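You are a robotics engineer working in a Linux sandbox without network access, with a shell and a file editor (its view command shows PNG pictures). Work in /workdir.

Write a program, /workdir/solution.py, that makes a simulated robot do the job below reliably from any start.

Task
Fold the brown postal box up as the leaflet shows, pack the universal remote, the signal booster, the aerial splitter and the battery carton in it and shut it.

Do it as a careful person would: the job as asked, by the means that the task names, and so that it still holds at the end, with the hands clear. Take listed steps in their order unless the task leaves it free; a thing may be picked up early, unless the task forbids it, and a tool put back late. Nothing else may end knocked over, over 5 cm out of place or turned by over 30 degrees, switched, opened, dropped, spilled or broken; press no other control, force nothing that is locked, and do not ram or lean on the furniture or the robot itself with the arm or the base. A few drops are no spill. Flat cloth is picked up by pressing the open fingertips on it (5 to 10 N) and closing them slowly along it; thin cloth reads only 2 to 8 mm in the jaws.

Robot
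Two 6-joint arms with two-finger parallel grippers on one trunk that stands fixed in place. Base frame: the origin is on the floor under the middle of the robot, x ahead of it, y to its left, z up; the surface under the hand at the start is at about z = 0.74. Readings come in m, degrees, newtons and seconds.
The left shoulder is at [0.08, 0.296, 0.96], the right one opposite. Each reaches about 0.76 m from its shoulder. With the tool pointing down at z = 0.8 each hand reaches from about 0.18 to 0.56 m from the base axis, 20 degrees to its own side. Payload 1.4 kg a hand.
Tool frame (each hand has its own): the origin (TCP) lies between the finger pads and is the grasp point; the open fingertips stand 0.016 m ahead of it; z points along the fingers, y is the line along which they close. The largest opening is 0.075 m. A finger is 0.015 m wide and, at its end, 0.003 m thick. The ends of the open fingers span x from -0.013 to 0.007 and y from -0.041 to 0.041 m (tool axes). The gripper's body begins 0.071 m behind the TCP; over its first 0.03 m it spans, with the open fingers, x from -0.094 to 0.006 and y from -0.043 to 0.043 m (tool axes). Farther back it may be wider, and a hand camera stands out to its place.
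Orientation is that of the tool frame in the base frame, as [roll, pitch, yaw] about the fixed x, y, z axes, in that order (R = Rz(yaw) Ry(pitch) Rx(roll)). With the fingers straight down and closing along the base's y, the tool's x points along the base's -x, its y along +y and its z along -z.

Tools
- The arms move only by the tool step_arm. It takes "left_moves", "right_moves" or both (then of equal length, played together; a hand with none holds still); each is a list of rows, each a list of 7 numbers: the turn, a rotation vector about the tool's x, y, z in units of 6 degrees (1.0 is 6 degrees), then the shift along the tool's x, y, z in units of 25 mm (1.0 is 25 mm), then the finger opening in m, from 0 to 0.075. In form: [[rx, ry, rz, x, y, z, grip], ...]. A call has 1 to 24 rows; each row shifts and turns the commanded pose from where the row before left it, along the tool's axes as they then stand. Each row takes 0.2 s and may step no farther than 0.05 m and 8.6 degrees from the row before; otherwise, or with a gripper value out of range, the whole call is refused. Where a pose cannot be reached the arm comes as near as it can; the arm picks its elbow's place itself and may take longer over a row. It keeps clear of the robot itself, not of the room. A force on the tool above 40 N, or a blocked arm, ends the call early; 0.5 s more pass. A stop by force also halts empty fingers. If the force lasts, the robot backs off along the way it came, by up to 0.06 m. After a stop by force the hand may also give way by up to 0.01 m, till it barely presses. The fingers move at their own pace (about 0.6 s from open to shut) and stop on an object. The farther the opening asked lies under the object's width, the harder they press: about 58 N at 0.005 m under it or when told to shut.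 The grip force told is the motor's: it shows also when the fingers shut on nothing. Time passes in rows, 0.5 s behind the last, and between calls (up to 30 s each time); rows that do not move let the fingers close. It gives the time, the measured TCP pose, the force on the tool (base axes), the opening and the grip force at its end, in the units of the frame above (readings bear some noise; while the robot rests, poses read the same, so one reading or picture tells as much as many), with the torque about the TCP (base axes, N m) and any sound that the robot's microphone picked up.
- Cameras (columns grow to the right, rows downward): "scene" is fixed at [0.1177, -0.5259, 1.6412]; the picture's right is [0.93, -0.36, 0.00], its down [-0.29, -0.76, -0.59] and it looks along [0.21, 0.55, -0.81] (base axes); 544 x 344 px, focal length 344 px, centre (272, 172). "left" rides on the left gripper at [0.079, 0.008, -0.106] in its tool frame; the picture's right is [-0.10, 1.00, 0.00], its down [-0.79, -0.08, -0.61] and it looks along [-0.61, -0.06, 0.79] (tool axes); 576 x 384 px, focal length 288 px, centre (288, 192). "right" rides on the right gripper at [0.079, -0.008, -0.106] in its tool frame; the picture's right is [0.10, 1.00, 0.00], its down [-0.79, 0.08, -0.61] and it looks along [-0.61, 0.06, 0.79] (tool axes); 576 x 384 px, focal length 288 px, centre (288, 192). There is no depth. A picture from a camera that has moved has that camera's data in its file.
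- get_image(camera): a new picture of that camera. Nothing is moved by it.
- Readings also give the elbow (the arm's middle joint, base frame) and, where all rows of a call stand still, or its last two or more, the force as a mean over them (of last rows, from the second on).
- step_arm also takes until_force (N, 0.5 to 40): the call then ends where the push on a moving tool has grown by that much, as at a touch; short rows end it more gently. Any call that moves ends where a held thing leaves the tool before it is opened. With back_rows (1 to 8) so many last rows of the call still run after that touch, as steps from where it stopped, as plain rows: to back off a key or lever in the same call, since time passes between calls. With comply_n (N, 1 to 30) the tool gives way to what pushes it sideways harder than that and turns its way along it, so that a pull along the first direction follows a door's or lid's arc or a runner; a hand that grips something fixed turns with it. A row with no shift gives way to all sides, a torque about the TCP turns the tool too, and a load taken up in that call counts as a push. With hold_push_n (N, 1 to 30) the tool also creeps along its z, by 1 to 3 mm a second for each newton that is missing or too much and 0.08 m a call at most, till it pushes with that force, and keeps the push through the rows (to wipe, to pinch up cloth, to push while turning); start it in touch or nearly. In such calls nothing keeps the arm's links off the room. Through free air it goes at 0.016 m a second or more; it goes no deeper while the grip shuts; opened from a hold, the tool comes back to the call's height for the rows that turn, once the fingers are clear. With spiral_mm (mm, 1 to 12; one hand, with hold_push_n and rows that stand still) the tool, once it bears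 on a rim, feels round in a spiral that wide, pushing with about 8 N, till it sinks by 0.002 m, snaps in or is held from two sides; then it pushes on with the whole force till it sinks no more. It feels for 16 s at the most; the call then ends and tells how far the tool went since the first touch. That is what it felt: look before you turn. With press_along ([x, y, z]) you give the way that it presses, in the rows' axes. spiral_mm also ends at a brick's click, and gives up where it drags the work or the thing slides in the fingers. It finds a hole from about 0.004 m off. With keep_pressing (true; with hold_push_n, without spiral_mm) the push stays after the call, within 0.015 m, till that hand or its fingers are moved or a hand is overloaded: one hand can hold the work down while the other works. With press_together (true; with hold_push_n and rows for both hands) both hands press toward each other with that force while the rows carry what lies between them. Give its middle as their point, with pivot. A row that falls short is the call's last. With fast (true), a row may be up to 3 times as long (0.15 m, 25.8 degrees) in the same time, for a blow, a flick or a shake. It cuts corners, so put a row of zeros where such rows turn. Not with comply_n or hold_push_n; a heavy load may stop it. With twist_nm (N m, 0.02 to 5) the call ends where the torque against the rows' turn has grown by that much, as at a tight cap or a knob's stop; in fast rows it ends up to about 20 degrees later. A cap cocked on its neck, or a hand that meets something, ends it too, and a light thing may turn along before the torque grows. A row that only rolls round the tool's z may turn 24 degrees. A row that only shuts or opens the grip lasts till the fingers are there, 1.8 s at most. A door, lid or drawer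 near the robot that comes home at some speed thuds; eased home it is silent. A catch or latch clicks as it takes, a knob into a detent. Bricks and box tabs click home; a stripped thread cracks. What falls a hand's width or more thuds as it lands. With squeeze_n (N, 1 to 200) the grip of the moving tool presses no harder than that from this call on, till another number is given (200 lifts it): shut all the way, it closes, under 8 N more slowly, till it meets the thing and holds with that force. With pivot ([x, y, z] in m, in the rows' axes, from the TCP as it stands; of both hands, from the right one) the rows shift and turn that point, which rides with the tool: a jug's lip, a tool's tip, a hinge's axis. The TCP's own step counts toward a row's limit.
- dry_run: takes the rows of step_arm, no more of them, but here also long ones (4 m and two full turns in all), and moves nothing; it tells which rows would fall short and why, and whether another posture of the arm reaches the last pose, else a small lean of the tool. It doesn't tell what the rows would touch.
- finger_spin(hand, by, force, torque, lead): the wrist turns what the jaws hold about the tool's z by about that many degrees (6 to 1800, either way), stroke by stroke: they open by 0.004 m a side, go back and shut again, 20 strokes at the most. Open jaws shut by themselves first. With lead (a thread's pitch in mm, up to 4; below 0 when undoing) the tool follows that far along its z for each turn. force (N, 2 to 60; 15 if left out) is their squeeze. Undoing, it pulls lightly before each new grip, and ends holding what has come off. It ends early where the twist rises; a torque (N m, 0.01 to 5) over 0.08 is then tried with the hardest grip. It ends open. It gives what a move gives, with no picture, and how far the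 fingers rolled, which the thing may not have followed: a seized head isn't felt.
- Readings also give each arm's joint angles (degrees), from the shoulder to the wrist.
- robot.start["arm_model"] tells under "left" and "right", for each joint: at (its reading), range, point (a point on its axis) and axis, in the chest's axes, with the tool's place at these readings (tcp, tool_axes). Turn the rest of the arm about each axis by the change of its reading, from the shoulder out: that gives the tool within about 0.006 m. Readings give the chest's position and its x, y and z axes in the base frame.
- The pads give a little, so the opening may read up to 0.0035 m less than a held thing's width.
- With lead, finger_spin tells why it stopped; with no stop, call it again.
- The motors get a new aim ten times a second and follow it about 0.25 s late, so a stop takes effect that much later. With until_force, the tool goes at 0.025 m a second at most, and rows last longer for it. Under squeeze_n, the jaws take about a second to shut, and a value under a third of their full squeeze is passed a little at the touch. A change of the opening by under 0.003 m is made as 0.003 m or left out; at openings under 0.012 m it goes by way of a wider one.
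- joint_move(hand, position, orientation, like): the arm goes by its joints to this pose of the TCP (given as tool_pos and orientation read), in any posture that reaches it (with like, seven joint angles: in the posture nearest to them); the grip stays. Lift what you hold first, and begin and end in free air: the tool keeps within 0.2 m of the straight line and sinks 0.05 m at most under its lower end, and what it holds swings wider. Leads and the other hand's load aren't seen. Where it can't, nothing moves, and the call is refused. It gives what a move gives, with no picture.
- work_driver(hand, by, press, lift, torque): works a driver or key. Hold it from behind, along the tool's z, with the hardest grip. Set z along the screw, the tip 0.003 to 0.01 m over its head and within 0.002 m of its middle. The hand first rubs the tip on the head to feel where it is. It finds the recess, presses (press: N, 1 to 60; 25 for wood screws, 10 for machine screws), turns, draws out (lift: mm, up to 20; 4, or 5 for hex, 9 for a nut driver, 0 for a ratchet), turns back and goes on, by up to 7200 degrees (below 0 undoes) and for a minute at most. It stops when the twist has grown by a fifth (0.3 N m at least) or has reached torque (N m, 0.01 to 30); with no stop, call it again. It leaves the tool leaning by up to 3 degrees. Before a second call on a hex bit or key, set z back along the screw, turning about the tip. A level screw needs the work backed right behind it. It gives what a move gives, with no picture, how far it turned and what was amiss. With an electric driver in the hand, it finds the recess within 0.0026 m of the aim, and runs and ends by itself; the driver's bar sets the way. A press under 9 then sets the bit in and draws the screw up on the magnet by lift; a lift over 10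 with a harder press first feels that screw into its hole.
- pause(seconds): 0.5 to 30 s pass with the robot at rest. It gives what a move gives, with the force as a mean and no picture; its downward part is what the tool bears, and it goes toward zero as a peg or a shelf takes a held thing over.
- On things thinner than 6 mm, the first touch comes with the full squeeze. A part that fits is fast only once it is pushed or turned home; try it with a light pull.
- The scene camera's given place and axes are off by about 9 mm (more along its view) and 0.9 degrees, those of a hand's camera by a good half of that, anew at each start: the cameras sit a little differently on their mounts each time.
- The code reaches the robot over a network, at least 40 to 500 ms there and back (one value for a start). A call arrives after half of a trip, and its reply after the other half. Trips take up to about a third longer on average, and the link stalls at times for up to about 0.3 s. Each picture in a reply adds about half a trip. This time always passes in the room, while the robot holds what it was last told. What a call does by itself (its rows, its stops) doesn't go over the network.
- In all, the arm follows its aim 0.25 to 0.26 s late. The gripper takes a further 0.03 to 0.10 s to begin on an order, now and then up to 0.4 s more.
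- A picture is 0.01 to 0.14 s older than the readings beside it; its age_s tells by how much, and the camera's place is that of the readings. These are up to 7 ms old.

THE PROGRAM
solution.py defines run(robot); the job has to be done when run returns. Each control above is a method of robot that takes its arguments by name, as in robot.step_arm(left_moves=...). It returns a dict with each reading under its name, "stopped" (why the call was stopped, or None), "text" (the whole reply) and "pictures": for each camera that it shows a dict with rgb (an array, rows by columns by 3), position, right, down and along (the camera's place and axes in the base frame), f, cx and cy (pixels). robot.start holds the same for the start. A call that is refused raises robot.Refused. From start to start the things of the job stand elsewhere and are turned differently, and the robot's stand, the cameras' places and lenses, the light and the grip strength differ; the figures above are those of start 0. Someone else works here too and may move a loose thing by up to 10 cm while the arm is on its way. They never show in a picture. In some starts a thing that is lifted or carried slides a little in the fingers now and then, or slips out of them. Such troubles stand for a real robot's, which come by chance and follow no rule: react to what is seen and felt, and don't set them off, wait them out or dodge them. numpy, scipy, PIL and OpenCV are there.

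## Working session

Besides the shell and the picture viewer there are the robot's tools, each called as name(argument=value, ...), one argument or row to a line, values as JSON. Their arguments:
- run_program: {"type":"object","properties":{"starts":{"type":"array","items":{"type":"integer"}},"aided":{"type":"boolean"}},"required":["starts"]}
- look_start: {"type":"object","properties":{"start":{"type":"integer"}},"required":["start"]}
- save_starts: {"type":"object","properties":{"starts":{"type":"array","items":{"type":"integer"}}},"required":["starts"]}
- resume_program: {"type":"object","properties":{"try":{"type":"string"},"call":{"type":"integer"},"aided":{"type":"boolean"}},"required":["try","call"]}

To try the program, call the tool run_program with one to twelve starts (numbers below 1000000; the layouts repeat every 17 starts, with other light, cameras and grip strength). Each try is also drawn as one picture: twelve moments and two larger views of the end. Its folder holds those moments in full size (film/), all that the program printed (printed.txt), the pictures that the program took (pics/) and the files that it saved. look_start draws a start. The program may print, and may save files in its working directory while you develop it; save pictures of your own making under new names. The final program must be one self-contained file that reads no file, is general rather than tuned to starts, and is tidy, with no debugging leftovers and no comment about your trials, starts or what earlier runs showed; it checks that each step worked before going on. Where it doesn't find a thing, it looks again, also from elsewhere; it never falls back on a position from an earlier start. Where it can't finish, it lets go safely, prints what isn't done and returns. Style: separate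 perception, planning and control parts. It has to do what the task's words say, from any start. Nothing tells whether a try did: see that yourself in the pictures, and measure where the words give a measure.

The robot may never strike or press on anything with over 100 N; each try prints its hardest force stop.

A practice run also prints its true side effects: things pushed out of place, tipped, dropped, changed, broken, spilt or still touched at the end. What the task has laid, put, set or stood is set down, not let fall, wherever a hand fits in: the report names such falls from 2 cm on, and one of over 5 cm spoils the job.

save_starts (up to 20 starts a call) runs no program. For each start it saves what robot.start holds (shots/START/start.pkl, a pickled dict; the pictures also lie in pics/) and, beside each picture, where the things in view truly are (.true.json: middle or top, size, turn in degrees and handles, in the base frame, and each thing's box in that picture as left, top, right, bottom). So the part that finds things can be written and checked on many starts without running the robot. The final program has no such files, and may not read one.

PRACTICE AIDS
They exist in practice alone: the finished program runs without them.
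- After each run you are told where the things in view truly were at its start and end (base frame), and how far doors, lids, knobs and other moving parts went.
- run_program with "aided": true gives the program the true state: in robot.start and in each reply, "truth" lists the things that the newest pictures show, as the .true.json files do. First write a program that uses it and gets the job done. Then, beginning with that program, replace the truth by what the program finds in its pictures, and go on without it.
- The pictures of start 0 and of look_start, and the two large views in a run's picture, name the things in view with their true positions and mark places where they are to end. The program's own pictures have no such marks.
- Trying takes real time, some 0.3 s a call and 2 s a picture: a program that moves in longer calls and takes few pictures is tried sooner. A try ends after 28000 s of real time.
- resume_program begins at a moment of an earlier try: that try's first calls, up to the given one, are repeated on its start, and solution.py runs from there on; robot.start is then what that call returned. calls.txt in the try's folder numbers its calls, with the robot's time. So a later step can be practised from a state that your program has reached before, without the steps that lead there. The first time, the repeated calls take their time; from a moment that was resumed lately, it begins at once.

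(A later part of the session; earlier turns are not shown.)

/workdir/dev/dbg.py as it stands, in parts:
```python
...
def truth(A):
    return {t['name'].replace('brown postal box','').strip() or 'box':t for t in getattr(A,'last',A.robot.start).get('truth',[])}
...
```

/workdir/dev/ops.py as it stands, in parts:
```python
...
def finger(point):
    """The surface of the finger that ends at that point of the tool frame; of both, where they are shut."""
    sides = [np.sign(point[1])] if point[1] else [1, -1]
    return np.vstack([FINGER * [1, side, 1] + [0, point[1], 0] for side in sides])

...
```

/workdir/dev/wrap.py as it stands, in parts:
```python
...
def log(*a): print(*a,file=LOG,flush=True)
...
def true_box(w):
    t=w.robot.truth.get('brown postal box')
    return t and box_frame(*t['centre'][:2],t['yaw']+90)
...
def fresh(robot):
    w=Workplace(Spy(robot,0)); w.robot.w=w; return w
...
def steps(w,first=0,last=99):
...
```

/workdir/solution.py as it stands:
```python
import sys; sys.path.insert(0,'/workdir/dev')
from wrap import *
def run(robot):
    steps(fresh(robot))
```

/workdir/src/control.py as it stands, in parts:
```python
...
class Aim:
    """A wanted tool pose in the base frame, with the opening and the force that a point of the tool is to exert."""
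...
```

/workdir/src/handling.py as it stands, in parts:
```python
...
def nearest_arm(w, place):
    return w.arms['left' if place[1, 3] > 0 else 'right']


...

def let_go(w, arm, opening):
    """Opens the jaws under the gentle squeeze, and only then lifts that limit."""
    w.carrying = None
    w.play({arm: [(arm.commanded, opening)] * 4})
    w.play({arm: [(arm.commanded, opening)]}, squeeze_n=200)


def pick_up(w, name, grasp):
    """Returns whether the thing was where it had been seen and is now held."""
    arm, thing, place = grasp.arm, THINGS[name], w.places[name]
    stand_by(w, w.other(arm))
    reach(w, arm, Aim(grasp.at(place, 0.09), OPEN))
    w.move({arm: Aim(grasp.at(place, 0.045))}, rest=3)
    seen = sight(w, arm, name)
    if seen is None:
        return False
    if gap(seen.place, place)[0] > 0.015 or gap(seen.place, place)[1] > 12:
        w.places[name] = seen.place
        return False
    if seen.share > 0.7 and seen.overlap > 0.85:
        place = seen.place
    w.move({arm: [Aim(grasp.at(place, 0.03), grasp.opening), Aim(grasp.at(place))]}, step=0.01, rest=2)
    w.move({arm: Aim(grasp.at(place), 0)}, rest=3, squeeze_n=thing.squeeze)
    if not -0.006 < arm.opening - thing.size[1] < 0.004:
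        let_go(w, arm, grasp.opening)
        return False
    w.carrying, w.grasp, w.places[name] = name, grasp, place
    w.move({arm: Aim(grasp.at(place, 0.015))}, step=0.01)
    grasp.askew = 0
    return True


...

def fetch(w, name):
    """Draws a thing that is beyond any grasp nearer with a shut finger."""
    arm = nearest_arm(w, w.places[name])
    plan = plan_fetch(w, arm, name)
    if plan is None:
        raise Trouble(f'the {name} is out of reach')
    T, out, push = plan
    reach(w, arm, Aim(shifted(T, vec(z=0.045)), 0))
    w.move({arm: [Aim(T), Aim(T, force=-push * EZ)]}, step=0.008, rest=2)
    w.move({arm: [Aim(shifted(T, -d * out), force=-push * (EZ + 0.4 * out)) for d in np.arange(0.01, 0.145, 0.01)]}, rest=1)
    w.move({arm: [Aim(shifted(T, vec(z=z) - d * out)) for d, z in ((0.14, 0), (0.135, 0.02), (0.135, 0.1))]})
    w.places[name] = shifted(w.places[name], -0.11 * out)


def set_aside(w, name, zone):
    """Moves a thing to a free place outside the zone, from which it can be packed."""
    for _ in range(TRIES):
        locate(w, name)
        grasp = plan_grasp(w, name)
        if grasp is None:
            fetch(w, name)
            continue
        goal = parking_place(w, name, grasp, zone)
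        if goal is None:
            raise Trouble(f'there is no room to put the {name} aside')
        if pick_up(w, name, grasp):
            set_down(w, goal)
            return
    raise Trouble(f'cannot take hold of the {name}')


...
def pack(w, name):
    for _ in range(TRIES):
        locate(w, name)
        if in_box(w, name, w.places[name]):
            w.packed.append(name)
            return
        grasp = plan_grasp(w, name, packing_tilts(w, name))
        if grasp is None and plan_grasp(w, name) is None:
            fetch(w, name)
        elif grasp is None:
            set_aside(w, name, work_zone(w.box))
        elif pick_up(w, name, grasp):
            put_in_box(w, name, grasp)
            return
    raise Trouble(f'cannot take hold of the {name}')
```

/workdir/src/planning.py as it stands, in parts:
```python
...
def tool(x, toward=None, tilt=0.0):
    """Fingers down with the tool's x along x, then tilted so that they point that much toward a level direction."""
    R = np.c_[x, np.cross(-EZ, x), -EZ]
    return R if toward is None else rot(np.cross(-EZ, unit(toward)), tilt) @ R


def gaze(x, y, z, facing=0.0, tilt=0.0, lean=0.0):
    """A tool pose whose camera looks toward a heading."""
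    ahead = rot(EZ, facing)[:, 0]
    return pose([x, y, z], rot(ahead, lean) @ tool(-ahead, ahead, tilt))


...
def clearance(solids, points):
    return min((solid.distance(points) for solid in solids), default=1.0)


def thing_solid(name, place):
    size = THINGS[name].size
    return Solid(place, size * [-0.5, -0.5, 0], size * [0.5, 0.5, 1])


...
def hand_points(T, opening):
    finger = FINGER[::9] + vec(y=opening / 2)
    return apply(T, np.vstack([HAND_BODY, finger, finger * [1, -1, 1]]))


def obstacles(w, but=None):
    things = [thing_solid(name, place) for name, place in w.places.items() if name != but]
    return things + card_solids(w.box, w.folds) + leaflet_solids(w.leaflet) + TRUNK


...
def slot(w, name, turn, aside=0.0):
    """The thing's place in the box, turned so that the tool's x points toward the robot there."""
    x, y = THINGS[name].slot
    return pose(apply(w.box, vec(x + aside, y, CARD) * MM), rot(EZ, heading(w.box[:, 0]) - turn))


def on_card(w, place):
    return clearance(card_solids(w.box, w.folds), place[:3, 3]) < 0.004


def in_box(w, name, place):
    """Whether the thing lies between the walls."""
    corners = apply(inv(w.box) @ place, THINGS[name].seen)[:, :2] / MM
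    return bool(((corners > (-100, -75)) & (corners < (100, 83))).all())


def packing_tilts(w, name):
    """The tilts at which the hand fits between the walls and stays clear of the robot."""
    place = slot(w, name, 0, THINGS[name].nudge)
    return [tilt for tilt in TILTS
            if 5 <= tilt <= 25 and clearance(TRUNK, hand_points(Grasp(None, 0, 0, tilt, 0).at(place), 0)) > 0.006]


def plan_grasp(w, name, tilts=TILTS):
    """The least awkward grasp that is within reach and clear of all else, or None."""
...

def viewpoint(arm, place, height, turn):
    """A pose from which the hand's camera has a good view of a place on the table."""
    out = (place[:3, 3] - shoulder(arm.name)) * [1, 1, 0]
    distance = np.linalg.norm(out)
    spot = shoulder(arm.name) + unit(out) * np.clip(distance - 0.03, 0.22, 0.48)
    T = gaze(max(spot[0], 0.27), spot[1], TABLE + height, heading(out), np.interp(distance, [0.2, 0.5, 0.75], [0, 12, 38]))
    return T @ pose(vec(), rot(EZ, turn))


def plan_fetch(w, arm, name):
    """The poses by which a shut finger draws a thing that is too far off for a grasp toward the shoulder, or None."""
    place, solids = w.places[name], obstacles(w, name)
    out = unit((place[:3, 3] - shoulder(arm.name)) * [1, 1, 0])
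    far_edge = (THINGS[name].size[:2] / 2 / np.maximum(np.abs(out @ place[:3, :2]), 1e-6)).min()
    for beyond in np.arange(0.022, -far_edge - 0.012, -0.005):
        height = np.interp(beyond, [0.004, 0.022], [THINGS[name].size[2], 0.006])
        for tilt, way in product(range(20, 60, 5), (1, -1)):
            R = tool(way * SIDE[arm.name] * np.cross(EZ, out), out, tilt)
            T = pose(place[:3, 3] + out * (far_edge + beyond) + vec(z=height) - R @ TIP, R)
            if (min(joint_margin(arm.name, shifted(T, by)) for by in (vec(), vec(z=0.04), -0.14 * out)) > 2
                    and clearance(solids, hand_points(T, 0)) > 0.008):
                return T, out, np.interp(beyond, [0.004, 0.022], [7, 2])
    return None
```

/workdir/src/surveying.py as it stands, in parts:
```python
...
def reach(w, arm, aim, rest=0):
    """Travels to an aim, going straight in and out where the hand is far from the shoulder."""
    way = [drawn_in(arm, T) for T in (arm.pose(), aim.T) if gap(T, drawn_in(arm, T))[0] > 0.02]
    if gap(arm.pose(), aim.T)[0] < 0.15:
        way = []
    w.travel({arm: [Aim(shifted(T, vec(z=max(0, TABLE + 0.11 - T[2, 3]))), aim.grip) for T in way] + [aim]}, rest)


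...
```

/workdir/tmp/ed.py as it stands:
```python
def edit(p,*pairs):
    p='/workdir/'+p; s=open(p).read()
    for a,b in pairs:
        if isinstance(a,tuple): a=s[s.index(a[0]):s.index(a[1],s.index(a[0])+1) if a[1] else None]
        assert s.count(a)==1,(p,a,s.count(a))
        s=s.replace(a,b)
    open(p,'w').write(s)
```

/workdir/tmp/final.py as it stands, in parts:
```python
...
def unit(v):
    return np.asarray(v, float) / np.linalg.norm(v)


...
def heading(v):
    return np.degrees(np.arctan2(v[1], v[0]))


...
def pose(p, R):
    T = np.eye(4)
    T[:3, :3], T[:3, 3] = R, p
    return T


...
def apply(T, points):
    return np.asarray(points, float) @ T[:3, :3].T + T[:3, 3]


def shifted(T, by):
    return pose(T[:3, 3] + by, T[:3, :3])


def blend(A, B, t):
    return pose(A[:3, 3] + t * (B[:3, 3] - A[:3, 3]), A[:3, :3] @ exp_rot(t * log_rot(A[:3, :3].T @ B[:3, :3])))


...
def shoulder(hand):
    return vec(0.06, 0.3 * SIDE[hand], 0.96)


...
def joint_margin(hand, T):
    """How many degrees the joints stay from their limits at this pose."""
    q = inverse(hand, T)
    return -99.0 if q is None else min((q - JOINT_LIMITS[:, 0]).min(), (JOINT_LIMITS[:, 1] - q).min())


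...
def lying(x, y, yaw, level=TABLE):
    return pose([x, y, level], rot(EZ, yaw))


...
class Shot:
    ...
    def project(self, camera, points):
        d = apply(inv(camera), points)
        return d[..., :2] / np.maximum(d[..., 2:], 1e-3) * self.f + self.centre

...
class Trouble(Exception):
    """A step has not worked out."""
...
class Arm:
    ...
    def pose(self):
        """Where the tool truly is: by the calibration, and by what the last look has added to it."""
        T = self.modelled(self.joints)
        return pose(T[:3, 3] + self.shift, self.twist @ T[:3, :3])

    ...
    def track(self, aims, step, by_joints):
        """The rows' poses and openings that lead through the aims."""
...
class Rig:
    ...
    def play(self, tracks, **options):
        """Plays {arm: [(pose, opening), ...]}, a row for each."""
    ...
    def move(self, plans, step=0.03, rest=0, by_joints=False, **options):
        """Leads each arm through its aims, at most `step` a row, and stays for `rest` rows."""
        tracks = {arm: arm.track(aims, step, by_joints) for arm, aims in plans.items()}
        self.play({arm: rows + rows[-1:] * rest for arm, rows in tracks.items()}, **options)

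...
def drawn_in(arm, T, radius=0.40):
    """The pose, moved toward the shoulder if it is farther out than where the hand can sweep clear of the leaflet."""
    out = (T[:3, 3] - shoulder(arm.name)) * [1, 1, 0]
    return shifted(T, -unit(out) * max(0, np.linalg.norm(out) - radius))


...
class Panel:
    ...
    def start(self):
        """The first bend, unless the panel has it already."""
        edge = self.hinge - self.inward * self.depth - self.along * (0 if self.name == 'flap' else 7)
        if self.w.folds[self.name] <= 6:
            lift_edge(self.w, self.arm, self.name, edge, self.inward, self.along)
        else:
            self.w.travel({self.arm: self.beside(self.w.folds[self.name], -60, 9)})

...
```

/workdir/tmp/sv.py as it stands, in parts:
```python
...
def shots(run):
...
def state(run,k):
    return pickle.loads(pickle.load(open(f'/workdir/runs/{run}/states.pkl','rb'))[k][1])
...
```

```bash
cd /workdir && cat src/folding.py
```

```text
from handling import *

# ======================================================================================================================
# Steps: folding the box
# ======================================================================================================================


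class Hold:
    """A shut hand that presses the box down at a spot while the other one works."""

    def __init__(self, w, arm, spot, tilt=32, push=20):
        self.w, self.arm, self.spot, self.push = w, arm, spot, push
        self.R = tool(EX, EY if arm is w.front_hand else -EY, tilt)

    def at(self, height, push=0.0):
        return self.w.aim(self.spot + vec(z=height), self.R, grip=0, force=vec(z=-push))

    def __enter__(self):
        self.w.travel({self.arm: self.at(75)})
        self.w.move({self.arm: self.at(12)})
        self.w.move({self.arm: [self.at(3), self.at(3, self.push)]}, step=0.006)
        return self

    def __exit__(self, trouble, *_):
        if trouble is None:
            self.w.move({self.arm: [self.at(3), self.at(12)]}, step=0.01)
            self.w.move({self.arm: [self.at(70), Aim(shifted(self.at(100).T, -0.04 * self.at(0).T[:3, 2] * [1, 1, 0]))]})


def slide_box(w, goal, push=10):
    """Slides the box over the table under one fingertip of each hand."""
    spots = {w.front_hand: (vec(22, -32, 3), tool(EX, EY, 25)), w.lid_hand: (vec(20, 190, 3), tool(EX, -EY, 20))}
    if w.packed:
        spots = {w.front_hand: (vec(20, 105, 3), tool(EX, EY, 22)), w.lid_hand: (vec(20, 245, 3), tool(EX, -EY, 22))}

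    def aims(frame, height=0, force=0.0, ahead=None):
        result = {}
        for arm, (spot, R) in spots.items():
            place = apply(frame, (spot + vec(z=height)) * MM)
            drag = 0 if ahead is None else 0.6 * unit(apply(ahead, spot * MM) - place + 1e-9)
            result[arm] = w.aim(apply(inv(w.box), place) / MM, w.box[:3, :3].T @ goal[:3, :3] @ R, grip=0)
            result[arm].force = force * (drag - EZ)
        return result

    def through(*stages):
        return {arm: [stage[arm] for stage in stages] for arm in spots}

    w.rise(*spots)
    w.travel(aims(w.box, 75), rest=2)
    w.look(w.lid_hand)
    start, (distance, angle) = w.box, gap(w.box, goal)
    shares = np.linspace(0, 1, int(max(distance / 0.012, angle / 3)) + 2)[1:]
    w.move(aims(start, 9))
    w.move(through(aims(start), aims(start, force=push)), step=0.006)
    w.move(through(*[aims(blend(start, goal, t), 0, push, blend(start, goal, t + 0.01)) for t in shares]), step=0.015, rest=2)
    w.move(through(aims(goal, force=push), aims(goal), aims(goal, 9)), step=0.01)
    w.move(aims(goal, 140), rest=2)
    w.box = goal
    try:
        w.look(w.lid_hand, slide=(0.01, 2.5))
    except Trouble:
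        find_box_again(w)


def bring_box(w, goal):
    """Slides the box to a place. The fingertips slip on it, so they are led a little beyond."""
    middle, lost = vec(20, 80) * MM, vec()
    for slid in range(6):
        distance, angle = gap(w.box, goal)
        if max(distance / 0.016, angle / 5) < (1.8 if w.packed else 0.75 if slid else 1):
            return
        centre, way = apply(goal, middle), unit(apply(goal, middle) - apply(w.box, middle) + 1e-9)
        turn = rot(EZ, np.clip(0.45 * wrap(heading(goal[:, 1]) - heading(w.box[:, 1])), -10, 10))
        target = pose(centre - turn @ centre + way * np.clip(0.55 * lost @ way, 0, 0.012), turn) @ goal
        slide_box(w, target)
        lost = apply(target, middle) - apply(w.box, middle)
    if gap(w.box, goal)[0] > 0.03 or gap(w.box, goal)[1] > 8:
        raise Trouble('the box does not slide to its place')


def lift_edge(w, arm, name, edge, inward, along, top=24, push=29):
    """Gives a flat panel a first bend: one finger pins the card down while the other pinches its edge and rolls it up."""
    def at(roll, opening, grip, force, z=3, inset=72):
        R = tool(along, -inward, roll)
        return w.aim(edge + inward * inset + vec(z=z), R, pad(R, -inward, (opening + 3) * MM), grip * MM, vec(z=-force))

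    rows = [(-3.4, 73, 72), (-2.8, 71, 69), (-2.2, 70, 66), (-1.6, 70, 63), (-1, 70, 60), (0, 70, 57), (2, 70, 0), (5, 69, 0)]
    rows += [(roll, 69 - roll ** 2 / 150, 0) for roll in np.linspace(5, top, int(top / 4.5))[1:]]
    for dip in (0.8, 2.0, 3.0, 4.0):      # a finger that has ridden over the edge is set lower
        w.travel({arm: at(-3, 75, 75, 0, 75, 74)})
        for z in (16, 10):
            w.move({arm: at(-3, 75, 75, 0, z, 74)}, rest=2)
            w.look(arm)
        w.move({arm: [at(-3, 75, 75, 0, inset=74), at(-4 - dip, 75, 75, push, inset=74)]}, step=0.004)
        w.move({arm: [at(roll - dip * (1 - roll / top), opening, grip, push) for roll, opening, grip in rows]}, squeeze_n=15)
        slipped = arm.opening < 0.05
        w.move({arm: [at(top, 70, 75, push / 2, 3, 70), at(top, 75, 75, 0, 3, 70), at(top - 5, 75, 75, 0, 12, 68),
                      at(20, 75, 75, 0, 22, 70), at(28, 75, 75, 0, 20, 100)]}, rest=2, squeeze_n=200)
        w.expect({name: 0}, 5)
        w.look(arm, [{name: angle} for angle in (0, 12, 26)], slide=(0.008, 2.0) if slipped else (0.002, 0.7))
        if w.folds[name] > (9 if slipped else 6):
            return
    raise Trouble(f'the edge of the {name} does not come up')


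class Panel:
    """A side, a wing or the flap: a panel that is raised by a finger's pad and bent well past its angle."""

    def __init__(self, w, name, arm, hinge, inward, depth, along):
        self.w, self.name, self.arm, self.hinge, self.inward, self.depth, self.along = w, name, arm, hinge, inward, depth, along
        self.R = tool(along, inward, 8) if name == 'flap' else tool(along, 8 * inward - 15 * along, 17)
        self.point = pad(self.R, inward)

    def start(self):
        """The first bend, unless the panel has it already."""
        edge = self.hinge - self.inward * self.depth - self.along * (0 if self.name == 'flap' else 7)
        if self.w.folds[self.name] <= 6:
            lift_edge(self.w, self.arm, self.name, edge, self.inward, self.along)
        else:
            self.w.travel({self.arm: self.beside(self.w.folds[self.name], -60, 9)})

    def beside(self, angle, overlap, back=0.0, push=0.0):
        """The pad on the panel's edge, its end reaching `overlap` below it."""
        c, s = cos_sin(angle)
        place = self.hinge - self.inward * (self.depth * c + 1.5 * s + back) + vec(z=1.5 + max(self.depth * s - overlap, 0.5))
        return self.w.aim(place, self.R, self.point, OPEN, self.inward * push)

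    def on(self, angle, push=0.0, back=0.0):
        """The finger on the panel's outer face."""
        spot = (self.hinge - self.inward * (self.depth - 11))[:2]
        place, normal = against(self.name, {**self.w.folds, self.name: angle}, spot, self.R, self.point)
        return self.w.aim(place - back * normal, self.R, self.point, OPEN, normal * push)

    def ready(self):
        if self.w.folds[self.name] < 45:
            self.w.move({self.arm: self.beside(self.w.folds[self.name], -15, 9)})

    def bend(self, angle, push, rest):
        """Raises the panel, bends it to that angle for `rest` rows and lets it spring back."""
        w, arm, start = self.w, self.arm, self.w.folds[self.name]
        if start < 70:
            w.move({arm: [self.beside(start, -15, 9), self.beside(start, 0, 9)]}, rest=2)
            w.look(arm)
            start = w.folds[self.name]
            overlap = min(14, self.depth * cos_sin(start)[1] - 1)
            w.move({arm: self.beside(start, overlap + 2, 7)}, rest=2)
            way = [self.beside(start, overlap + 2, 2), self.beside(start, overlap, 0, 4)]
            way += [self.beside(a, np.interp(a, [start, start + 40], [overlap, 14]), 0, 4) for a in np.arange(start + 7, 80, 9)]
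        else:
            w.move({arm: self.beside(start - 10, -20, 10)})
            way = [self.beside(start - 10, 14, 10)]
        way += [self.on(a, np.interp(a, [90, 135, max(angle, 136)], [4, 6, push])) for a in np.linspace(90, angle, 8)]
        w.move({arm: way}, step=0.012, rest=rest)
        w.move({arm: [self.on(a, 0, 3) for a in np.arange(angle - 10, 85, -15)] + [self.on(78, 0, 8)]}, step=0.015)

    def measure(self, expected):
        """The panel's angle, from where its top edge stands out against the table."""
        w = self.w
        w.move({self.arm: [self.beside(78, -45, 8),
                           w.aim(self.hinge + self.inward * 45 + self.along * 10 + vec(z=100), tool(self.along))]}, rest=2)
        w.expect({self.name: expected}, 8)
        w.look(self.arm, [{self.name: angle} for angle in (expected, 60, 30, 8)], slide=(0.002, 0.7))
        return w.folds[self.name]


def raise_side(w, s):
    side = Panel(w, named('side', s), w.front_hand, vec(s * 101.5, -25), vec(-s), 49.3, -EY)
    w.travel({w.lid_hand: w.aim(vec(20, 150, 110), tool(EX, -EY, 32), grip=0)})
    side.start()
    side.ready()
    with Hold(w, w.lid_hand, vec(10, 55)):
        for angle, push, rest in ((156, 20, 14), (160, 25, 20), (163, 28, 24)):
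            side.bend(angle, push, rest)
            w.expect({named('front ear', s): -33, named('back ear', s): -33}, 8)
            if side.measure(87) > 82:
                return
    raise Trouble(f'the {side.name} does not stay up')


def ear_name(s, end):
    return named('front ear' if end < 0 else 'back ear', s)


def fold_ear(w, s, end, top=160):
    """Sweeps an ear round into the box with the outer finger's pad; the inner finger passes wide of its end."""
    name, side = ear_name(s, end), named('side', s)
    arm, spot = (w.front_hand, vec(20, 60)) if end < 0 else (w.lid_hand, vec(22, -32))

    def at(angle, up=0.0, push=0.0):
        lean = np.interp(angle, [50, 150], [5, -14]) + np.interp(angle, [30, 70, 110, 150], [0, 1, 1, 0]) * (90 - w.folds[side])
        R = rot(EY, s * lean) @ tool(end * EY, -end * EY, 38)
        opening = np.interp(angle, [-30, 10], [0.065, 0.042])
        point = pad(R, vec(-s), opening)
        touch = (s * 116, end * np.interp(angle, [10, 60, 110, 150], [122, 117, 117, 121]))
        place, normal = against(name, {**w.folds, name: angle}, touch, R, point)
        return w.aim(place + vec(z=up), R, point, opening, normal * push)

    def measure():
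        w.travel({arm: at(95, 70)}, rest=2)
        shot = w.look(arm, [{name: angle} for angle in (88, 45, 10, -33)])
        w.expect({name: find_fold(shot, inv(w.box) @ shot.camera, w.folds, name, np.arange(-44, 125, 3))}, 3)

    def sweep():
        first = max(w.folds[name] - 25, -55)
        angles = np.r_[np.arange(first + 15, 100, 14), np.linspace(100, top, 6)]
        w.travel({arm: at(first, 60)}, rest=2)
        w.look(arm)
        w.move({arm: [at(first)] + [at(a, push=np.interp(a, [-40, 0, 160], [0, 1.5, 3])) for a in angles]}, step=0.015, rest=3)
        w.move({arm: [at(top - back, up) for back, up in ((15, 5), (35, 12), (55, 25), (65, 70))]}, step=0.02)
        w.expect({side: w.folds[side] - 4, name: 10}, 5)

    w.rise(arm)
    w.travel({arm: w.aim(vec(0, end * 170, 120), tool(end * EY, -end * EY, 20))})
    with Hold(w, w.other(arm), spot):
        if w.folds[name] > 0:
            measure()
        for _ in range(3):
            if w.folds[name] <= 72:
                sweep()
                measure()
        w.rise(arm)
    if w.folds[name] <= 72:
        raise Trouble(f'the {name} does not stay in')


def square_side(w, arm, s):
    """Nudges a side, which the ears have drawn outward, upright again."""
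    R = tool(EY, -EY, 30)

    def at(x, z, push=0.0):
        return w.aim(vec(s * x, 25, z), R, pad(R, vec(-s), 0.04), 0.04, vec(-s * push))

    w.move({arm: [at(122, 85), at(122, 33)]})
    w.move({arm: [at(108, 33), at(101, 33, 3)]}, step=0.008, rest=3)
    w.move({arm: [at(118, 33), at(118, 85)]})
    w.expect({named('side', s): 88}, 4)


def square_sides(w):
    arm = w.lid_hand
    view = w.aim(vec(0, 90, 170), tool(EY), grip=OPEN)
    w.travel({arm: view})
    with Hold(w, w.front_hand, vec(22, -30)):
        todo = (1, -1)
        for _ in range(3):
            for s in todo:
                square_side(w, arm, s)
            w.travel({arm: view}, rest=2)
            w.look(arm)
            todo = [s for s in (1, -1) if w.folds[named('side', s)] < 84]
            if not todo:
                return
    raise Trouble('the sides lean outward')


FRONT_STATES = [dict(front=front, rim=rim, inner=inner) for front, rim, inner in (
    (0, 0, 0), (0, 5, 9), (25, 8, 12), (45, 15, 20), (50, 40, 15), (52, 51, 64), (70, 60, 80), (89, 90, 89))]


def at_front(w, y, z, tilt, opening, force=(0, 0, 0), grip=None):
    """The front hand with the end of its inner finger at y, z."""
    R = tool(EX, EY, tilt)
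    return w.aim(vec(12, y, z), R, pad(R, -EY, opening * MM), opening * MM if grip is None else grip, force)


def scoop_front(w, arm, opening):
    """Gets a fingertip under the front wall's free end and raises the wall, opening the jaws. Returns the way back."""
    def rising(angle, back=0.0, up=0.0, push=0.0):
        T = panel_poses({**w.folds, 'front': angle})['inner']
        _, y, z = apply(T, vec(0, -162 + 4 * (opening > 0), -6) * MM) / MM
        tilt, wide = np.interp(angle, [30, 90], [35, 44 if opening else 22]), np.interp(angle, [45, 88], [0, opening])
        return at_front(w, y - back, max(z, 2) + up, tilt, wide, T[:3, 2] * push)

    start = max(w.folds['front'] - 10, 0)
    w.move({arm: [rising(start, 42, 50), rising(start, 38, 6)]}, rest=2)
    w.look(arm)
    w.move({arm: [rising(start, 33), rising(start, 13)] + [rising(a, push=2.5) for a in np.linspace(start + 10, 88, 9)]},
           step=0.015, rest=1)
    return [rising(70), rising(50), rising(32, 10), rising(32, 15, 60)]


def crease_rim(w, arm):
    """Takes the inner wall and the rim between the pads and turns them together, so that the rim's own crease gives."""
    def at(rim, back=0.0, grip=0.0):
        poses = panel_poses({**w.folds, 'front': 47, 'rim': rim})
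        return w.aim(apply(poses['rim'], vec(12, -132.5 - back, 1.5) * MM) / MM, tool(EX, EY, 43 - rim), grip=grip,
                     force=-poses['front'][:3, 2] * np.interp(rim, [10, 40], [0, 3]))

    w.move({arm: at(10, 72, 0.05)}, rest=2)
    w.expect({'front': 41, 'rim': w.folds['rim'] + 2, 'inner': w.folds['inner'] + 3}, 4)
    w.look(arm)
    w.move({arm: [at(10, 10, 0.05), at(10, 0, 0.03), at(10, 0, 0.016)]}, step=0.015, rest=1)
    w.move({arm: at(10)}, rest=3)
    w.move({arm: [at(rim) for rim in np.linspace(16, 64, 9)]}, rest=3)
    w.move({arm: [at(45), at(30), at(30, 0, 0.04)]}, rest=2)
    w.move({arm: at(30, 75, 0.04)})
    w.expect({'front': 40, 'rim': 28, 'inner': 9}, 5)


def roll_front(w, arm):
    """Raises the front wall and, with the outer finger against it, rolls its upper part over the ears."""
    def rolling(angle, outer):
        (c, s), off = cos_sin(angle), np.interp(angle, [0, 90], [5, 1.5])
        y, z = -79 + 29 * s - off * c, 53 + 29 * c + off * s
        span = y - outer, z - 37
        return at_front(w, y, z, heading(span), np.hypot(*span), vec(0, c, -s) * 5 + vec(y=2))

    if w.folds['rim'] < 20:
        w.move({arm: scoop_front(w, arm, 0)})
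        crease_rim(w, arm)
    scoop_front(w, arm, 56)
    rows = ((30, -108), (45, -96), (60, -88), (75, -86), (86, -86))
    w.move({arm: [rolling(*row) for row in rows if row[0] > w.folds['rim'] + w.folds['inner'] - 5]}, step=0.006, rest=1)


def right_front(w, arm):
    """Pushes a front wall that is rolled over, but has sprung outward, upright between the open fingers."""
    def at(angle, up=0.0, push=0.0):
        (c, s), (across, rise) = cos_sin(angle), 75 * np.array(cos_sin(36))
        return at_front(w, -81.7 - 34 * c - 3 * s + across, 34 * s + rise + up, 36, 75, vec(y=push))

    start = max(w.folds['front'] - 22, 15)
    w.move({arm: [at(start, 50), at(start)]}, rest=2)
    w.move({arm: [at(a, 0, 4) for a in np.linspace(start + 15, 90, 6)] + [at_front(w, -46, 66, 32, 47, (0, 2, -2))]}, step=0.01, rest=1)


def tuck_front(w, arm):
    """Folds the inner wall down between the fingers."""
    at = partial(at_front, w)
    w.move({arm: [at(-46, 50, 22, 44, (0, 0, -5)), at(-46, 40, 16, 40, (0, 0, -5))]}, step=0.004, rest=1)
    if arm.force[2] > 18:
        raise Trouble('the inner wall does not fold down')
    w.move({arm: [at(-46, 25, 8, 38, (0, 0, -4)), at(-47, 10, 0, 36, (0, 0, -2))]}, step=0.005, rest=2)
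    w.move({arm: [at(-55, 10, 0, 28), at(-61, 10, 0, 22)]}, step=0.003, rest=2)


def lock_front(w, arm):
    """Clamps the double wall, strokes the tabs down into their slots and presses them home from above."""
    def around(z, opening, push=0.0, grip=None):
        return at_front(w, wall + opening / 2, z, 0, opening, (0, 0, -push), grip)

    def on_top(z, push=0.0):
        return w.aim(vec(12, wall + 4, z), tool(unit(EX + EY)), grip=0, force=vec(z=-push))

    wall = -78.3
    for squeeze, push in ((14, 20), (18, 24), (22, 26)):
        w.move({arm: around(11, 9.8, grip=0)}, step=0.003, rest=5)
        if not 0.005 < arm.opening < 0.012:
            raise Trouble('the double wall is not between the fingers')
        wall = apply(inv(w.box), apply(arm.pose(), TIP))[1] / MM
        let_go(w, arm, 0.017)
        w.move({arm: around(18, 17)}, rest=1)
        w.move({arm: around(18, 9.8, grip=0)}, rest=7, squeeze_n=squeeze)
        w.move({arm: around(9, 9.8, push, grip=0)}, step=0.003, rest=3)
        w.move({arm: around(11, 9.8, grip=0)}, rest=1)
        let_go(w, arm, 0.022 if w.clicks >= 2 else 0.017)
        if w.clicks >= 2:
            break
    w.move({arm: around(72, 22)}, step=0.015, rest=2)
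    w.move({arm: on_top(68)}, rest=2)
    w.move({arm: [on_top(54), on_top(52, 12), on_top(52, 25)]}, step=0.004, rest=3)
    w.move({arm: [on_top(54), on_top(72)]}, rest=1)
    w.rise(arm)


def front_is_locked(w):
    return w.clicks >= 2 and w.folds['front'] > 80 and w.folds['rim'] + w.folds['inner'] > 165


def fold_front(w):
    arm = w.front_hand
    if front_is_locked(w):
        return
    w.clicks = 0
    w.travel({w.lid_hand: w.aim(vec(20, 150, 110), tool(EX, -EY, 32), grip=0)})
    if w.folds['front'] + w.folds['rim'] + w.folds['inner'] <= 6:
        lift_edge(w, arm, 'inner', vec(18, -185.3), EY, EX, top=33)
    w.travel({arm: at_front(w, -190, 45 + 90 * cos_sin(w.folds['front'])[1], 30, 0)})
    with Hold(w, w.lid_hand, vec(20, 15)):
        (roll_front if w.folds['rim'] + w.folds['inner'] < 80 else right_front)(w, arm)
        tuck_front(w, arm)
        lock_front(w, arm)
    w.expect(dict.fromkeys(('side+', 'side-', 'front ear+', 'front ear-'), 89), 2)
    w.expect(FRONT_STATES[-1], 3)
    stand_by(w, w.lid_hand)
    look_over(w, arm, -20, FRONT_STATES[-4:])
    if not front_is_locked(w):
        raise Trouble('the tabs of the front wall are not home')


def fold_lid_panel(w, panel, attempts, expected, least):
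    w.travel({w.front_hand: w.aim(vec(15, 60, 130), tool(EX, EY, 32), grip=0)})
    panel.start()
    panel.ready()
    with Hold(w, w.front_hand, vec(15, 150)):
        for attempt in attempts:
            panel.bend(*attempt)
            if panel.measure(expected) > least:
                return
    raise Trouble(f'the {panel.name} does not stay up')


def fold_wing(w, s):
    wing = Panel(w, named('wing', s), w.lid_hand, vec(s * 96.8, 238), vec(-s), 41.6, EY)
    fold_lid_panel(w, wing, ((165, 11, 10), (168, 14, 18), (172, 18, 24)), 95, 91)


def fold_flap(w):
    """The flap is left short of square: it then presses on the front wall from inside and keeps the lid shut."""
    flap = Panel(w, 'flap', w.lid_hand, vec(15, 283.5), -EY, 41.5, EX)
    fold_lid_panel(w, flap, ((128, 6, 6), (134, 6, 8), (142, 7, 10)), 68, 60)


# ======================================================================================================================
# Steps: shutting the lid
# ======================================================================================================================

LID_STATES = [dict(back=back, lid=lid, flap=flap) for back, lid, flap in (
    (88, 92, 88), (86, 84, 80), (80, 65, 68), (65, 50, 68), (50, 40, 68), (32, 18, 66), (13, 7, 66), (0, 0, 66))]


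def swing_lid(w, arm):
    """Swings the lid up by a wing and back, which leaves it far enough off the table for a finger to get under it."""
    def at(angle, grip, up=0):
        back = np.interp(angle, [0, 20, 50, 90], [0, 13, 32, 54])
        wing = panel_poses({**w.folds, 'back': back, 'lid': angle - back})['wing+']
        return w.aim(apply(wing, vec(116, 228, 1.5) * MM) / MM + vec(z=up), tool(EY, -EY, 34 - angle), grip=grip)

    w.travel({arm: at(0, 0.04, 50)}, rest=2)
    w.look(arm)
    w.move({arm: [at(0, 0.04), at(0, 0)]}, rest=4)
    w.move({arm: [at(a, 0) for a in np.linspace(6, 52, 8)]}, step=0.025, rest=3)
    w.move({arm: [at(a, 0) for a in np.linspace(52, 20, 5)] + [at(20, 0.04)]}, step=0.025, rest=3)
    w.move({arm: at(20, 0.04, 90)}, rest=1)
    w.expect({'back': 13, 'lid': 7}, 4)
    w.expect({'wing+': w.folds['wing+'] - 3}, 4)


def sweep_lid(w, arm):
    """Gets under the lid and sweeps it over: the back wall comes upright and the lid hangs over the box."""
    R = tool(EX, -EY, 45)

    def under(back, lid, spot):
        place, normal = against('lid', {**w.folds, 'back': back, 'lid': lid}, (0, spot), R, TIP)
        return w.aim(place, R, grip=0, force=normal)

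    rows = [(13, 7, 262), (22, 13, 262), (32, 18, 262), (43, 24, 260), (56, 28, 255), (68, 28, 235), (78, 30, 215),
            (85, 37, 212), (88, 47, 212), (88, 58, 212)]
    way = [under(*row) for row in rows if row[0] + row[1] > min(w.folds['back'] + w.folds['lid'] - 35, 90)]
    w.travel({arm: w.aim(vec(0, 318, 140), R, grip=0)}, rest=1)
    if len(way) == len(rows):
        way = [w.aim(vec(0, 312, 40), R), w.aim(vec(0, 305, 7), R), w.aim(vec(0, 275, 6), R)] + way
    w.move({arm: way}, step=0.025, rest=1)
    w.expect({'back': 89}, 2)
    w.expect({'lid': 55}, 5)


def astride(w, lid, flap, lever=28, push=(0, 0), up=0.0):
    """One finger's end on the lid and the other's on the flap, for these fold angles."""
    poses = panel_poses({**w.folds, 'back': 88.5, 'lid': lid, 'flap': flap})
    upper, lower = (apply(poses[name], vec(0, y) * MM) / MM + vec(z=up) for name, y in (('lid', 263.5), ('flap', 283.5 + lever)))
    span = upper - lower
    return w.aim(upper - span / 2, tool(EX, EY, heading(span[1:])), grip=np.linalg.norm(span) * MM, force=(0, push[0], -push[1]))


def shut_lid(w):
    front, back = w.front_hand, w.lid_hand
    stand_by(w, back)
    rim = Hold(w, front, vec(0, -79.5, 49), tilt=42, push=14)
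    w.travel({front: rim.at(50)}, rest=2)
    w.look(front)
    rim.__enter__()
    if w.folds['back'] + w.folds['lid'] < 16:
        swing_lid(w, back)
    sweep_lid(w, back)

    upright = tool(EX, EY, 25)
    w.move({front: [rim.at(3), w.aim(rim.spot + vec(0, -15, 12), rim.R), w.aim(vec(0, -125, 100), upright),
                    w.aim(vec(0, -110, 165), upright, grip=0.05)]}, step=0.025, rest=2)
    w.look(front)
    w.move({front: [astride(w, 55, 60, 38, up=25)] + [astride(w, lid, 60, 33, (0, 1)) for lid in (56, 61, 66)]}, step=0.01, rest=2)
    w.expect({'lid': 66}, 4)

    def behind(y, z, push=0.0):
        return w.aim(vec(0, y, z), tool(EX, -EY, 22), force=vec(z=-push))

    w.move({back: [Aim(shifted(back.pose(), w.box[:3, :3] @ vec(0, 0.08, 0.02))), behind(135, 70), behind(116, 22)]}, rest=2)
    w.look(back)
    w.move({back: [behind(95, 7), behind(80, 5), behind(80, 0), behind(80, 0, 20)]}, step=0.008, rest=1)

    w.move({front: [astride(w, 66, flap, 28, (push, 1)) for flap, push in ((68, 0), (78, 1), (88, 2.5), (98, 4), (108, 5), (120, 6))]},
           step=0.006, rest=3)
    w.move({front: [astride(w, *row) for row in ((70, 120, 28, (6, 1.5)), (74, 118, 27, (6, 1.5)), (78, 116, 25, (6, 2)),
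                                                 (80.5, 112, 21, (6, 3)), (83, 106, 16, (6, 4)))]}, step=0.008, rest=2)
    w.move({front: [astride(w, *row) for row in ((83.5, 75, 18, (2, 4)), (84, 45, 26, (0, 4)), (85, 20, 36, (0, 4)))]},
           step=0.008, rest=2)
    w.move({front: [astride(w, lid, 20, 38, (0, 4)) for lid in (88, 92)]}, step=0.006, rest=4)
    w.move({front: [astride(w, 92, 20, 38, up=up) for up in (5, 30, 90)]}, step=0.015)
    w.move({back: [behind(80, 0), behind(100, 12), behind(150, 110)]}, step=0.02)
    check_lid(w)


def check_lid(w):
    stand_by(w, *w.arms.values())
    w.expect(LID_STATES[0], 6)
    look_over(w, w.lid_hand, 40, LID_STATES)
    if w.folds['back'] < 80 or w.folds['back'] + w.folds['lid'] < 175:
        raise Trouble('the lid does not stay shut')
```

```bash
cd /workdir; python - <<'EOF'
import sys; sys.path.insert(0,'tmp')
from ed import edit
edit('src/handling.py',
(('def let_go(w','def pick_up'),'''def let_go(w, arm, opening):
    """Opens the jaws under the gentle squeeze, and only then lifts that limit."""
    w.carrying, held = None, arm.opening
    for wider in (0.005, 0.009, 0.014):
        w.play({arm: [(arm.commanded, max(opening, held + wider))] * 4})
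        if arm.opening > min(held + 0.002, OPEN - 0.002):
            break
    w.play({arm: [(arm.commanded, arm.grip)]}, squeeze_n=200)


'''),
(('def fetch(w','def set_aside'),'''def fetch(w, name):
    """Draws a thing that no grasp fits to a better place with a shut finger."""
    arm = nearest_arm(w, w.places[name])
    plan = plan_fetch(w, arm, name)
    if plan is None:
        raise Trouble(f'the {name} is out of reach')
    T, shift, push = plan
    way, length = unit(shift), np.linalg.norm(shift) + 0.025
    reach(w, arm, Aim(shifted(T, vec(z=0.06)), 0))
    w.move({arm: [Aim(T), Aim(T, force=-push * EZ)]}, step=0.008, rest=2)
    w.move({arm: [Aim(shifted(T, d * way), force=push * (0.4 * way - EZ)) for d in np.linspace(0.01, length, 12)]}, rest=1)
    w.move({arm: [Aim(shifted(T, vec(z=z) + (length - back) * way)) for back, z in ((0, 0), (0.005, 0.02), (0.005, 0.1))]})
    w.places[name] = shifted(w.places[name], shift)


'''),
("""        if in_box(w, name, w.places[name]):
            w.packed.append(name)
            return
        grasp = plan_grasp(w, name, packing_tilts(w, name))
""","""        grasp = plan_grasp(w, name, packing_tilts(w, name))
        if in_box(w, name, w.places[name]) and (grasp is None or gap(w.places[name], slot(w, name, 0))[0] < 0.012):
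            w.packed.append(name)
            return
"""))
edit('src/planning.py',
("np.interp(distance, [0.2, 0.5, 0.75], [0, 12, 38]))","tilt)"),
("    T = gaze(max(spot[0], 0.27)","    tilt = np.interp(distance, [0.1, 0.2, 0.5, 0.75], [-25, 0, 12, 38])\n    T = gaze(max(spot[0], 0.27)"),
(('def plan_fetch',None),'''def helpful_shifts(w, arm, name):
    """The ways in which a thing can slide to where it is easier to reach and has more room, the best first."""
    place, home = w.places[name], shoulder(arm.name) * [1, 1, 0]
    raised = [solid for solid in obstacles(w, name) if solid.points(1)[:, 2].max() > place[2, 3] + 0.002]
    points, spot = thing_solid(name, place).points(), place[:3, 3] * [1, 1, 0]

    def cost(shift):
        x, y, _ = spot + shift
        excess = (np.linalg.norm(spot + shift - home) - 0.48, 0.3 - x, abs(y) - 0.55, 0.04 - clearance(raised, points + shift))
        return np.maximum(excess, 0) @ [1, 1, 1, 3] + 0.1 * np.linalg.norm(shift)

    least = np.clip(clearance(raised, points) - 0.001, 0, 0.008)
    shifts = [rot(EZ, angle) @ unit(home - spot) * length for angle in range(0, 360, 30) for length in (0.035, 0.07, 0.11)]
    return sorted((shift for shift in shifts if cost(shift) < cost(vec())
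                   and all(clearance(raised, points + share * shift) > least for share in (0.3, 0.5, 0.75, 1))), key=cost)


def plan_fetch(w, arm, name):
    """A shut finger's pose behind a thing or on it, the shift that it gives the thing and its downward push; or None."""
    place, size, solids = w.places[name], THINGS[name].size, obstacles(w, name)
    out = unit((place[:3, 3] - shoulder(arm.name)) * [1, 1, 0])
    across = SIDE[arm.name] * np.cross(EZ, out)
    for shift in helpful_shifts(w, arm, name)[:8]:
        way = unit(shift)
        rear = (size[:2] / 2 / np.maximum(np.abs(way @ place[:3, :2]), 1e-6)).min()
        for beyond in np.arange(0.022, -rear - 0.012, -0.005):
            height, push = np.interp(beyond, [0.004, 0.022], [size[2], 0.006]), np.interp(beyond, [0.004, 0.022], [7, 2])
            for tilt, x in product((20, 25, 10, 30, 0, 35, 40, 45, 50, 55, -15, -25), (across, -across, -out)):
                R = tool(x, out, tilt)
                T = pose(place[:3, 3] - way * (rear + beyond) + vec(z=height) - R @ TIP, R)
                end = shifted(T, shift + 0.025 * way)
                if (all(joint_margin(arm.name, P) > 2 for P in (T, shifted(T, vec(z=0.055)), end))
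                        and all(clearance(solids, hand_points(P, 0)) > 0.0055 for P in (T, blend(T, end, 0.5), end))):
                    return T, shift, push
    return None
'''))
EOF
cat > tmp/reachmap.py <<'EOF'
import sys; sys.path.insert(0,'/workdir/tmp')
from sv import *
import time
w=state('068_start49',14); name=sys.argv[1]; w.places={k:v for k,v in w.places.items() if k in w.packed and k!=name}
rng=np.random.default_rng(int(sys.argv[2])); tmax=0
S=list(shots('068_start49').values())
sh={h:[s for s in S if s.name==h][0] for h in SIDE}
for y in np.arange(0.62,-0.63,-0.06):
    row=''
    for x in np.arange(0.19,0.80,0.04):
        p=lying(x,y,rng.uniform(0,360))
        if on_card(w,p): p=shifted(p,vec(z=.003))
        w.places[name]=p
        raised=[s for s in obstacles(w,name) if s.points(1)[:,2].max()>TABLE+.0065]
        if clearance(raised,thing_solid(name,p).points(0.004))<0.002: row+='  . '; continue
        if in_box(w,name,p): row+='  B '; continue
        arm=nearest_arm(w,p); T=viewpoint(arm,p,0.13,0); s=sh[arm.name]
        u=s.project(T@arm.mount,apply(p,THINGS[name].seen)); vis=((u>0)&(u<[576,384])).all() and joint_margin(arm.name,T)>0
        n=0;t=time.time()
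        while plan_grasp(w,name) is None and n<4:
            f=plan_fetch(w,nearest_arm(w,w.places[name]),name)
            if f is None: n='X'; break
            w.places[name]=shifted(w.places[name],f[1]); n+=1
        tmax=max(tmax,time.time()-t)
        row+='  %s%s'%(n,' ' if vis else '!')
    print('%5.2f'%y,row,flush=True)
print(tmax)
EOF
(python tmp/reachmap.py 'signal booster' 0 > tmp/r1.txt &  python tmp/reachmap.py 'universal remote' 1 > tmp/r2.txt; wait); cat tmp/r1.txt tmp/r2.txt
```

```text
 0.62   0!  0   0   0   0   0   0   0   0   0   1   1   2   2   X   X 
 0.56   0!  0   0   0   0   0   0   0   0   0   0   0   1   1   2   X 
 0.50   0!  0!  0   0   0   0   0   0   0   0   0   1   1   1   2   X 
 0.44   0!  0!  0   0   0   0   0   0   0   0   0   0   1   1   1   2 
 0.38   1!  0!  0   0   0   0   0   0   0   0   0   0   0   1   1   1 
 0.32   1!  0!  0   0   0   0   0   0   0   0   0   0   0   1   1   1 
 0.26   1!  0!  0   0   0   0   0   0   0   0   0   0   0   1   1   X 
 0.20   1!  0!  0   0   0   0   0   0   0   0   .   .   .   .   .   . 
 0.14   X!  1!  1   .   .   .   .   .   .   .   .   .   .   .   .   . 
 0.08   X   0   .   .   .   .   .   .   .   1   .   .   .   .   .   . 
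 0.02   X   1   .   .   .   .   .   .   .   0   .   .   .   .   .   . 
-0.04   X   X   .   .   .   .   .   .   .   1   .   .   .   .   .   . 
-0.10   X!  0   .   .   0   0   0   .   .   0   .   .   .   .   .   . 
-0.16   0!  X!  .   .   .   0   .   .   .   0   .   .   .   .   .   . 
-0.22   1!  0!  .   .   .   .   .   .   .   0   .   .   .   .   .   . 
-0.28   1!  0!  0   .   .   .   .   .   0   0   0   .   .   .   .   . 
-0.34   0!  0!  0   0   0   0   0   0   0   0   0   0   1   1   2   X 
-0.40   1!  0!  0   0   0   0   0   0   0   0   0   0   0   1   1   2 
-0.46   0!  0!  0   0   0   0   0   0   0   0   0   0   0   1   1   2 
-0.52   0!  0   0   0   0   0   0   0   0   0   0   1   1   1   2   X 
-0.58   0   0   0   0   0   0   0   0   0   0   0   1   1   1   2   X 
3.8758673667907715
 0.62   0!  0   0!  0   0   0   0   0   0   0   1   1   2   2   X   X 
 0.56   0!  0   0!  0   0   0   0   0!  0   0   0   1   1   1   1   X 
 0.50   0!  0!  0!  0   0   0   0   0!  0!  0   0   1   1   1   1   X 
 0.44   0!  0!  0!  0   0   0   0   0!  0   0   0   0   1   1   1   2 
 0.38   1!  0!  0   0   0   0   0   0!  0   0!  0   0   1   1   1   2 
 0.32   1!  0   0   0   0   0   0   0   0   0   0   0   0   1   2   1 
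 0.26   0!  0!  0!  0   0   0   0   0   0   0   0   0   0   1   2   X 
 0.20   1!  0!  0   0   0   0   0   0   0   .   .   .   .   .   .   . 
 0.14   X!  0!  .   .   .   .   .   .   .   .   .   .   .   .   .   . 
 0.08   X!  2!  .   .   .   .   .   .   .   0   .   .   .   .   .   . 
 0.02   X!  .   .   .   .   .   .   .   .   .   .   .   .   .   .   . 
-0.04   X   .   .   .   .   .   .   .   .   0   .   .   .   .   .   . 
-0.10   X!  0!  .   .   .   0   .   .   .   0   1   .   .   .   .   . 
-0.16   X!  0!  .   .   .   0   .   .   .   0   .   .   .   .   .   . 
-0.22   1!  0!  .   .   .   .   .   .   .   .   .   .   .   .   .   . 
-0.28   1!  0!  .   .   .   .   .   .   0   0   .   .   .   .   .   . 
-0.34   0!  0!  0   0   0   0   0   0   0   0!  0   0   .   .   1   X 
-0.40   1!  0!  0!  0   0   0   0   0   0!  0!  0   0   0   1   2   1 
-0.46   1!  0!  0   0   0   0   0   0   0   0   0   1   1   1   1   2 
-0.52   0!  0   0!  0   0   0   0!  0   0   0   0   0   1   1   1   X 
-0.58   0!  0   0   0   0   0   0   0   0   0   0   1   1   1   2   X 
2.917687177658081
```

```bash
cd /workdir && cat > tmp/viewmap.py <<'EOF'
import sys; sys.path.insert(0,'/workdir/tmp')
from sv import *
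w=state('068_start49',14)
S=list(shots('068_start49').values())
sh={h:[s for s in S if s.name==h][0] for h in SIDE}
for name in ('signal booster','universal remote'):
  for y in np.arange(0.6,-0.05,-0.08):
    row=''
    for x in np.arange(0.17,0.32,0.03):
        p=lying(x,y,0); arm=w.arms['left']; s=sh['left']; r=[]
        for height,turn in ((0.13, 0), (0.17, 25), (0.13, -25), (0.2, 0)):
            T=viewpoint(arm,p,height,turn)
            pts=thing_solid(name,p).points(0.005); u=s.project(T@arm.mount,pts); ok=((u>0)&(u<[575,383])).all(1)
            ok[ok]=~arm.hidden[u[ok,1].astype(int),u[ok,0].astype(int)]
            r.append('%d'%min(9,ok.mean()*10) if joint_margin('left',T)>0 and clearance(TRUNK,hand_points(T,OPEN))>0.005 else 'x')
        row+='  '+''.join(r)
    print('%5.2f'%y,row)
EOF
python tmp/viewmap.py
```

```text
 0.60   9398  9598  9799  9999  9999
 0.52   8297  8598  9799  9999  9999
 0.44   1162  4374  7697  9999  9999
 0.36   4545  5666  7887  9999  9999
 0.28   5757  6767  7877  8998  9999
 0.20   2724  5845  7967  9999  9999
 0.12   6925  8957  9989  9999  9999
 0.04   9959  9979  9989  9999  9999
-0.04   9969  9979  9999  9999  9999
 0.60   8397  9598  9698  9899  9999
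 0.52   7396  8497  8698  9899  9999
 0.44   2262  4474  6696  9798  9999
 0.36   4545  5666  6776  8887  9999
 0.28   5656  5766  6766  7877  9999
 0.20   3734  5745  6866  8988  9999
 0.12   6925  8957  9978  9989  9999
 0.04   9959  9969  9979  9999  9999
-0.04   9969  9969  9989  9999  9999
```

```bash
cd /workdir && python - <<'EOF'
import sys; sys.path.insert(0,'tmp')
from ed import edit
edit('src/planning.py',
(('def viewpoint','def helpful_shifts'),'''def viewpoint(arm, place, height, turn):
    """A pose from which the hand's camera has a good view of a place; close to the trunk it looks sideways."""
    out = (place[:3, 3] - shoulder(arm.name)) * [1, 1, 0]
    distance = np.linalg.norm(out)
    facing = np.copysign(max(abs(heading(out)), np.interp(place[0, 3], [0.23, 0.29], [70, 0])), out[1])
    x, y, _ = place[:3, 3] - rot(EZ, facing)[:, 0] * max(0.03, distance - 0.48)
    T = gaze(max(x, 0.28), y, TABLE + height, facing, np.interp(distance, [0.2, 0.5, 0.75], [0, 12, 38]))
    return T @ pose(vec(), rot(EZ, turn))


'''))
EOF
python tmp/viewmap.py
```

```text
 0.60   9297  9599  9799  9899  9999
 0.52   9398  9599  9899  9899  9999
 0.44   9399  9699  9899  9899  9999
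 0.36   9399  9699  9999  9899  9999
 0.28   9969  9989  9999  9999  9999
 0.20   9969  9989  9999  9999  9999
 0.12   9969  9989  9999  9999  9999
 0.04   9959  9989  9999  9999  9999
-0.04   9959  9979  9999  9999  9999
 0.60   8397  9498  9699  9798  9999
 0.52   9398  9599  9799  9798  9999
 0.44   9498  9699  9799  8797  9899
 0.36   9498  9699  9799  8798  9998
 0.28   9969  9989  9999  9989  9999
 0.20   9969  9989  9999  9978  9999
 0.12   9969  9979  9999  9989  9999
 0.04   9959  9979  9989  9989  9999
-0.04   9959  9969  9989  9989  9999
```

```bash
cd /workdir && cat > dev/drops.py <<'EOF'
import sys; sys.path.insert(0,'/workdir/dev')
from wrap import *
import handling
_carry=handling.carry; DONE=set()
def carry(w,arm,goal,height):
    name=w.carrying
    if name in DONE or w.folds['front']<80: return _carry(w,arm,goal,height)
    DONE.add(name); start=arm.pose()
    way=[start,drawn_in(arm,start),drawn_in(arm,goal),goal] if gap(start,goal)[0]>0.15 else [start,goal]
    rows=arm.track([Aim(shifted(T,vec(z=goal[2,3]+height-T[2,3]))) for T in way],0.035,False)
    k=int(len(rows)*RNG.uniform(0.35,1.0))
    w.play({arm:rows[:k]+[rows[k-1]]}); w.play({arm:[(arm.commanded,arm.opening+0.012)]*4})
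    log('DROP',name,k,len(rows))
    w.carrying=None
    raise Trouble('test drop')
handling.carry=carry
_locate=handling.locate
def locate(w,name):
    try: _locate(w,name)
    finally:
        t=w.robot.truth.get(name); tb=true_box(w)
        if t: log('LOCATED',name,'in box frame',apply(inv(w.box),apply(w.gauge,t['centre']))/MM,{k:v for k,v in t.items() if k not in('name','centre','box','size')})
handling.locate=locate
def run(robot):
    global RNG
    RNG=np.random.default_rng(int(abs(robot.start['left_tool_pos'][0]*1e4+robot.start['pictures']['scene']['f']*1e3)))
    steps(fresh(robot))
    NOTES[:]=[]
EOF
sed -i 's/NOTES.append(.\[%d\] %s.%(W\[0\].robot.n,str(a\[0\])\[:110\]))/"test drop" in str(a[0]) or NOTES.append("[%d] %s"%(W[0].robot.n,str(a[0])[:90]))/' dev/wrap.py && grep -n "test drop" dev/wrap.py | cut -c1-200; cp dev/drops.py solution.py
```

```text
99:    log('TROUBLE',*a,where); "test drop" in str(a[0]) or NOTES.append("[%d] %s"%(W[0].robot.n,str(a[0])[:90]))
```

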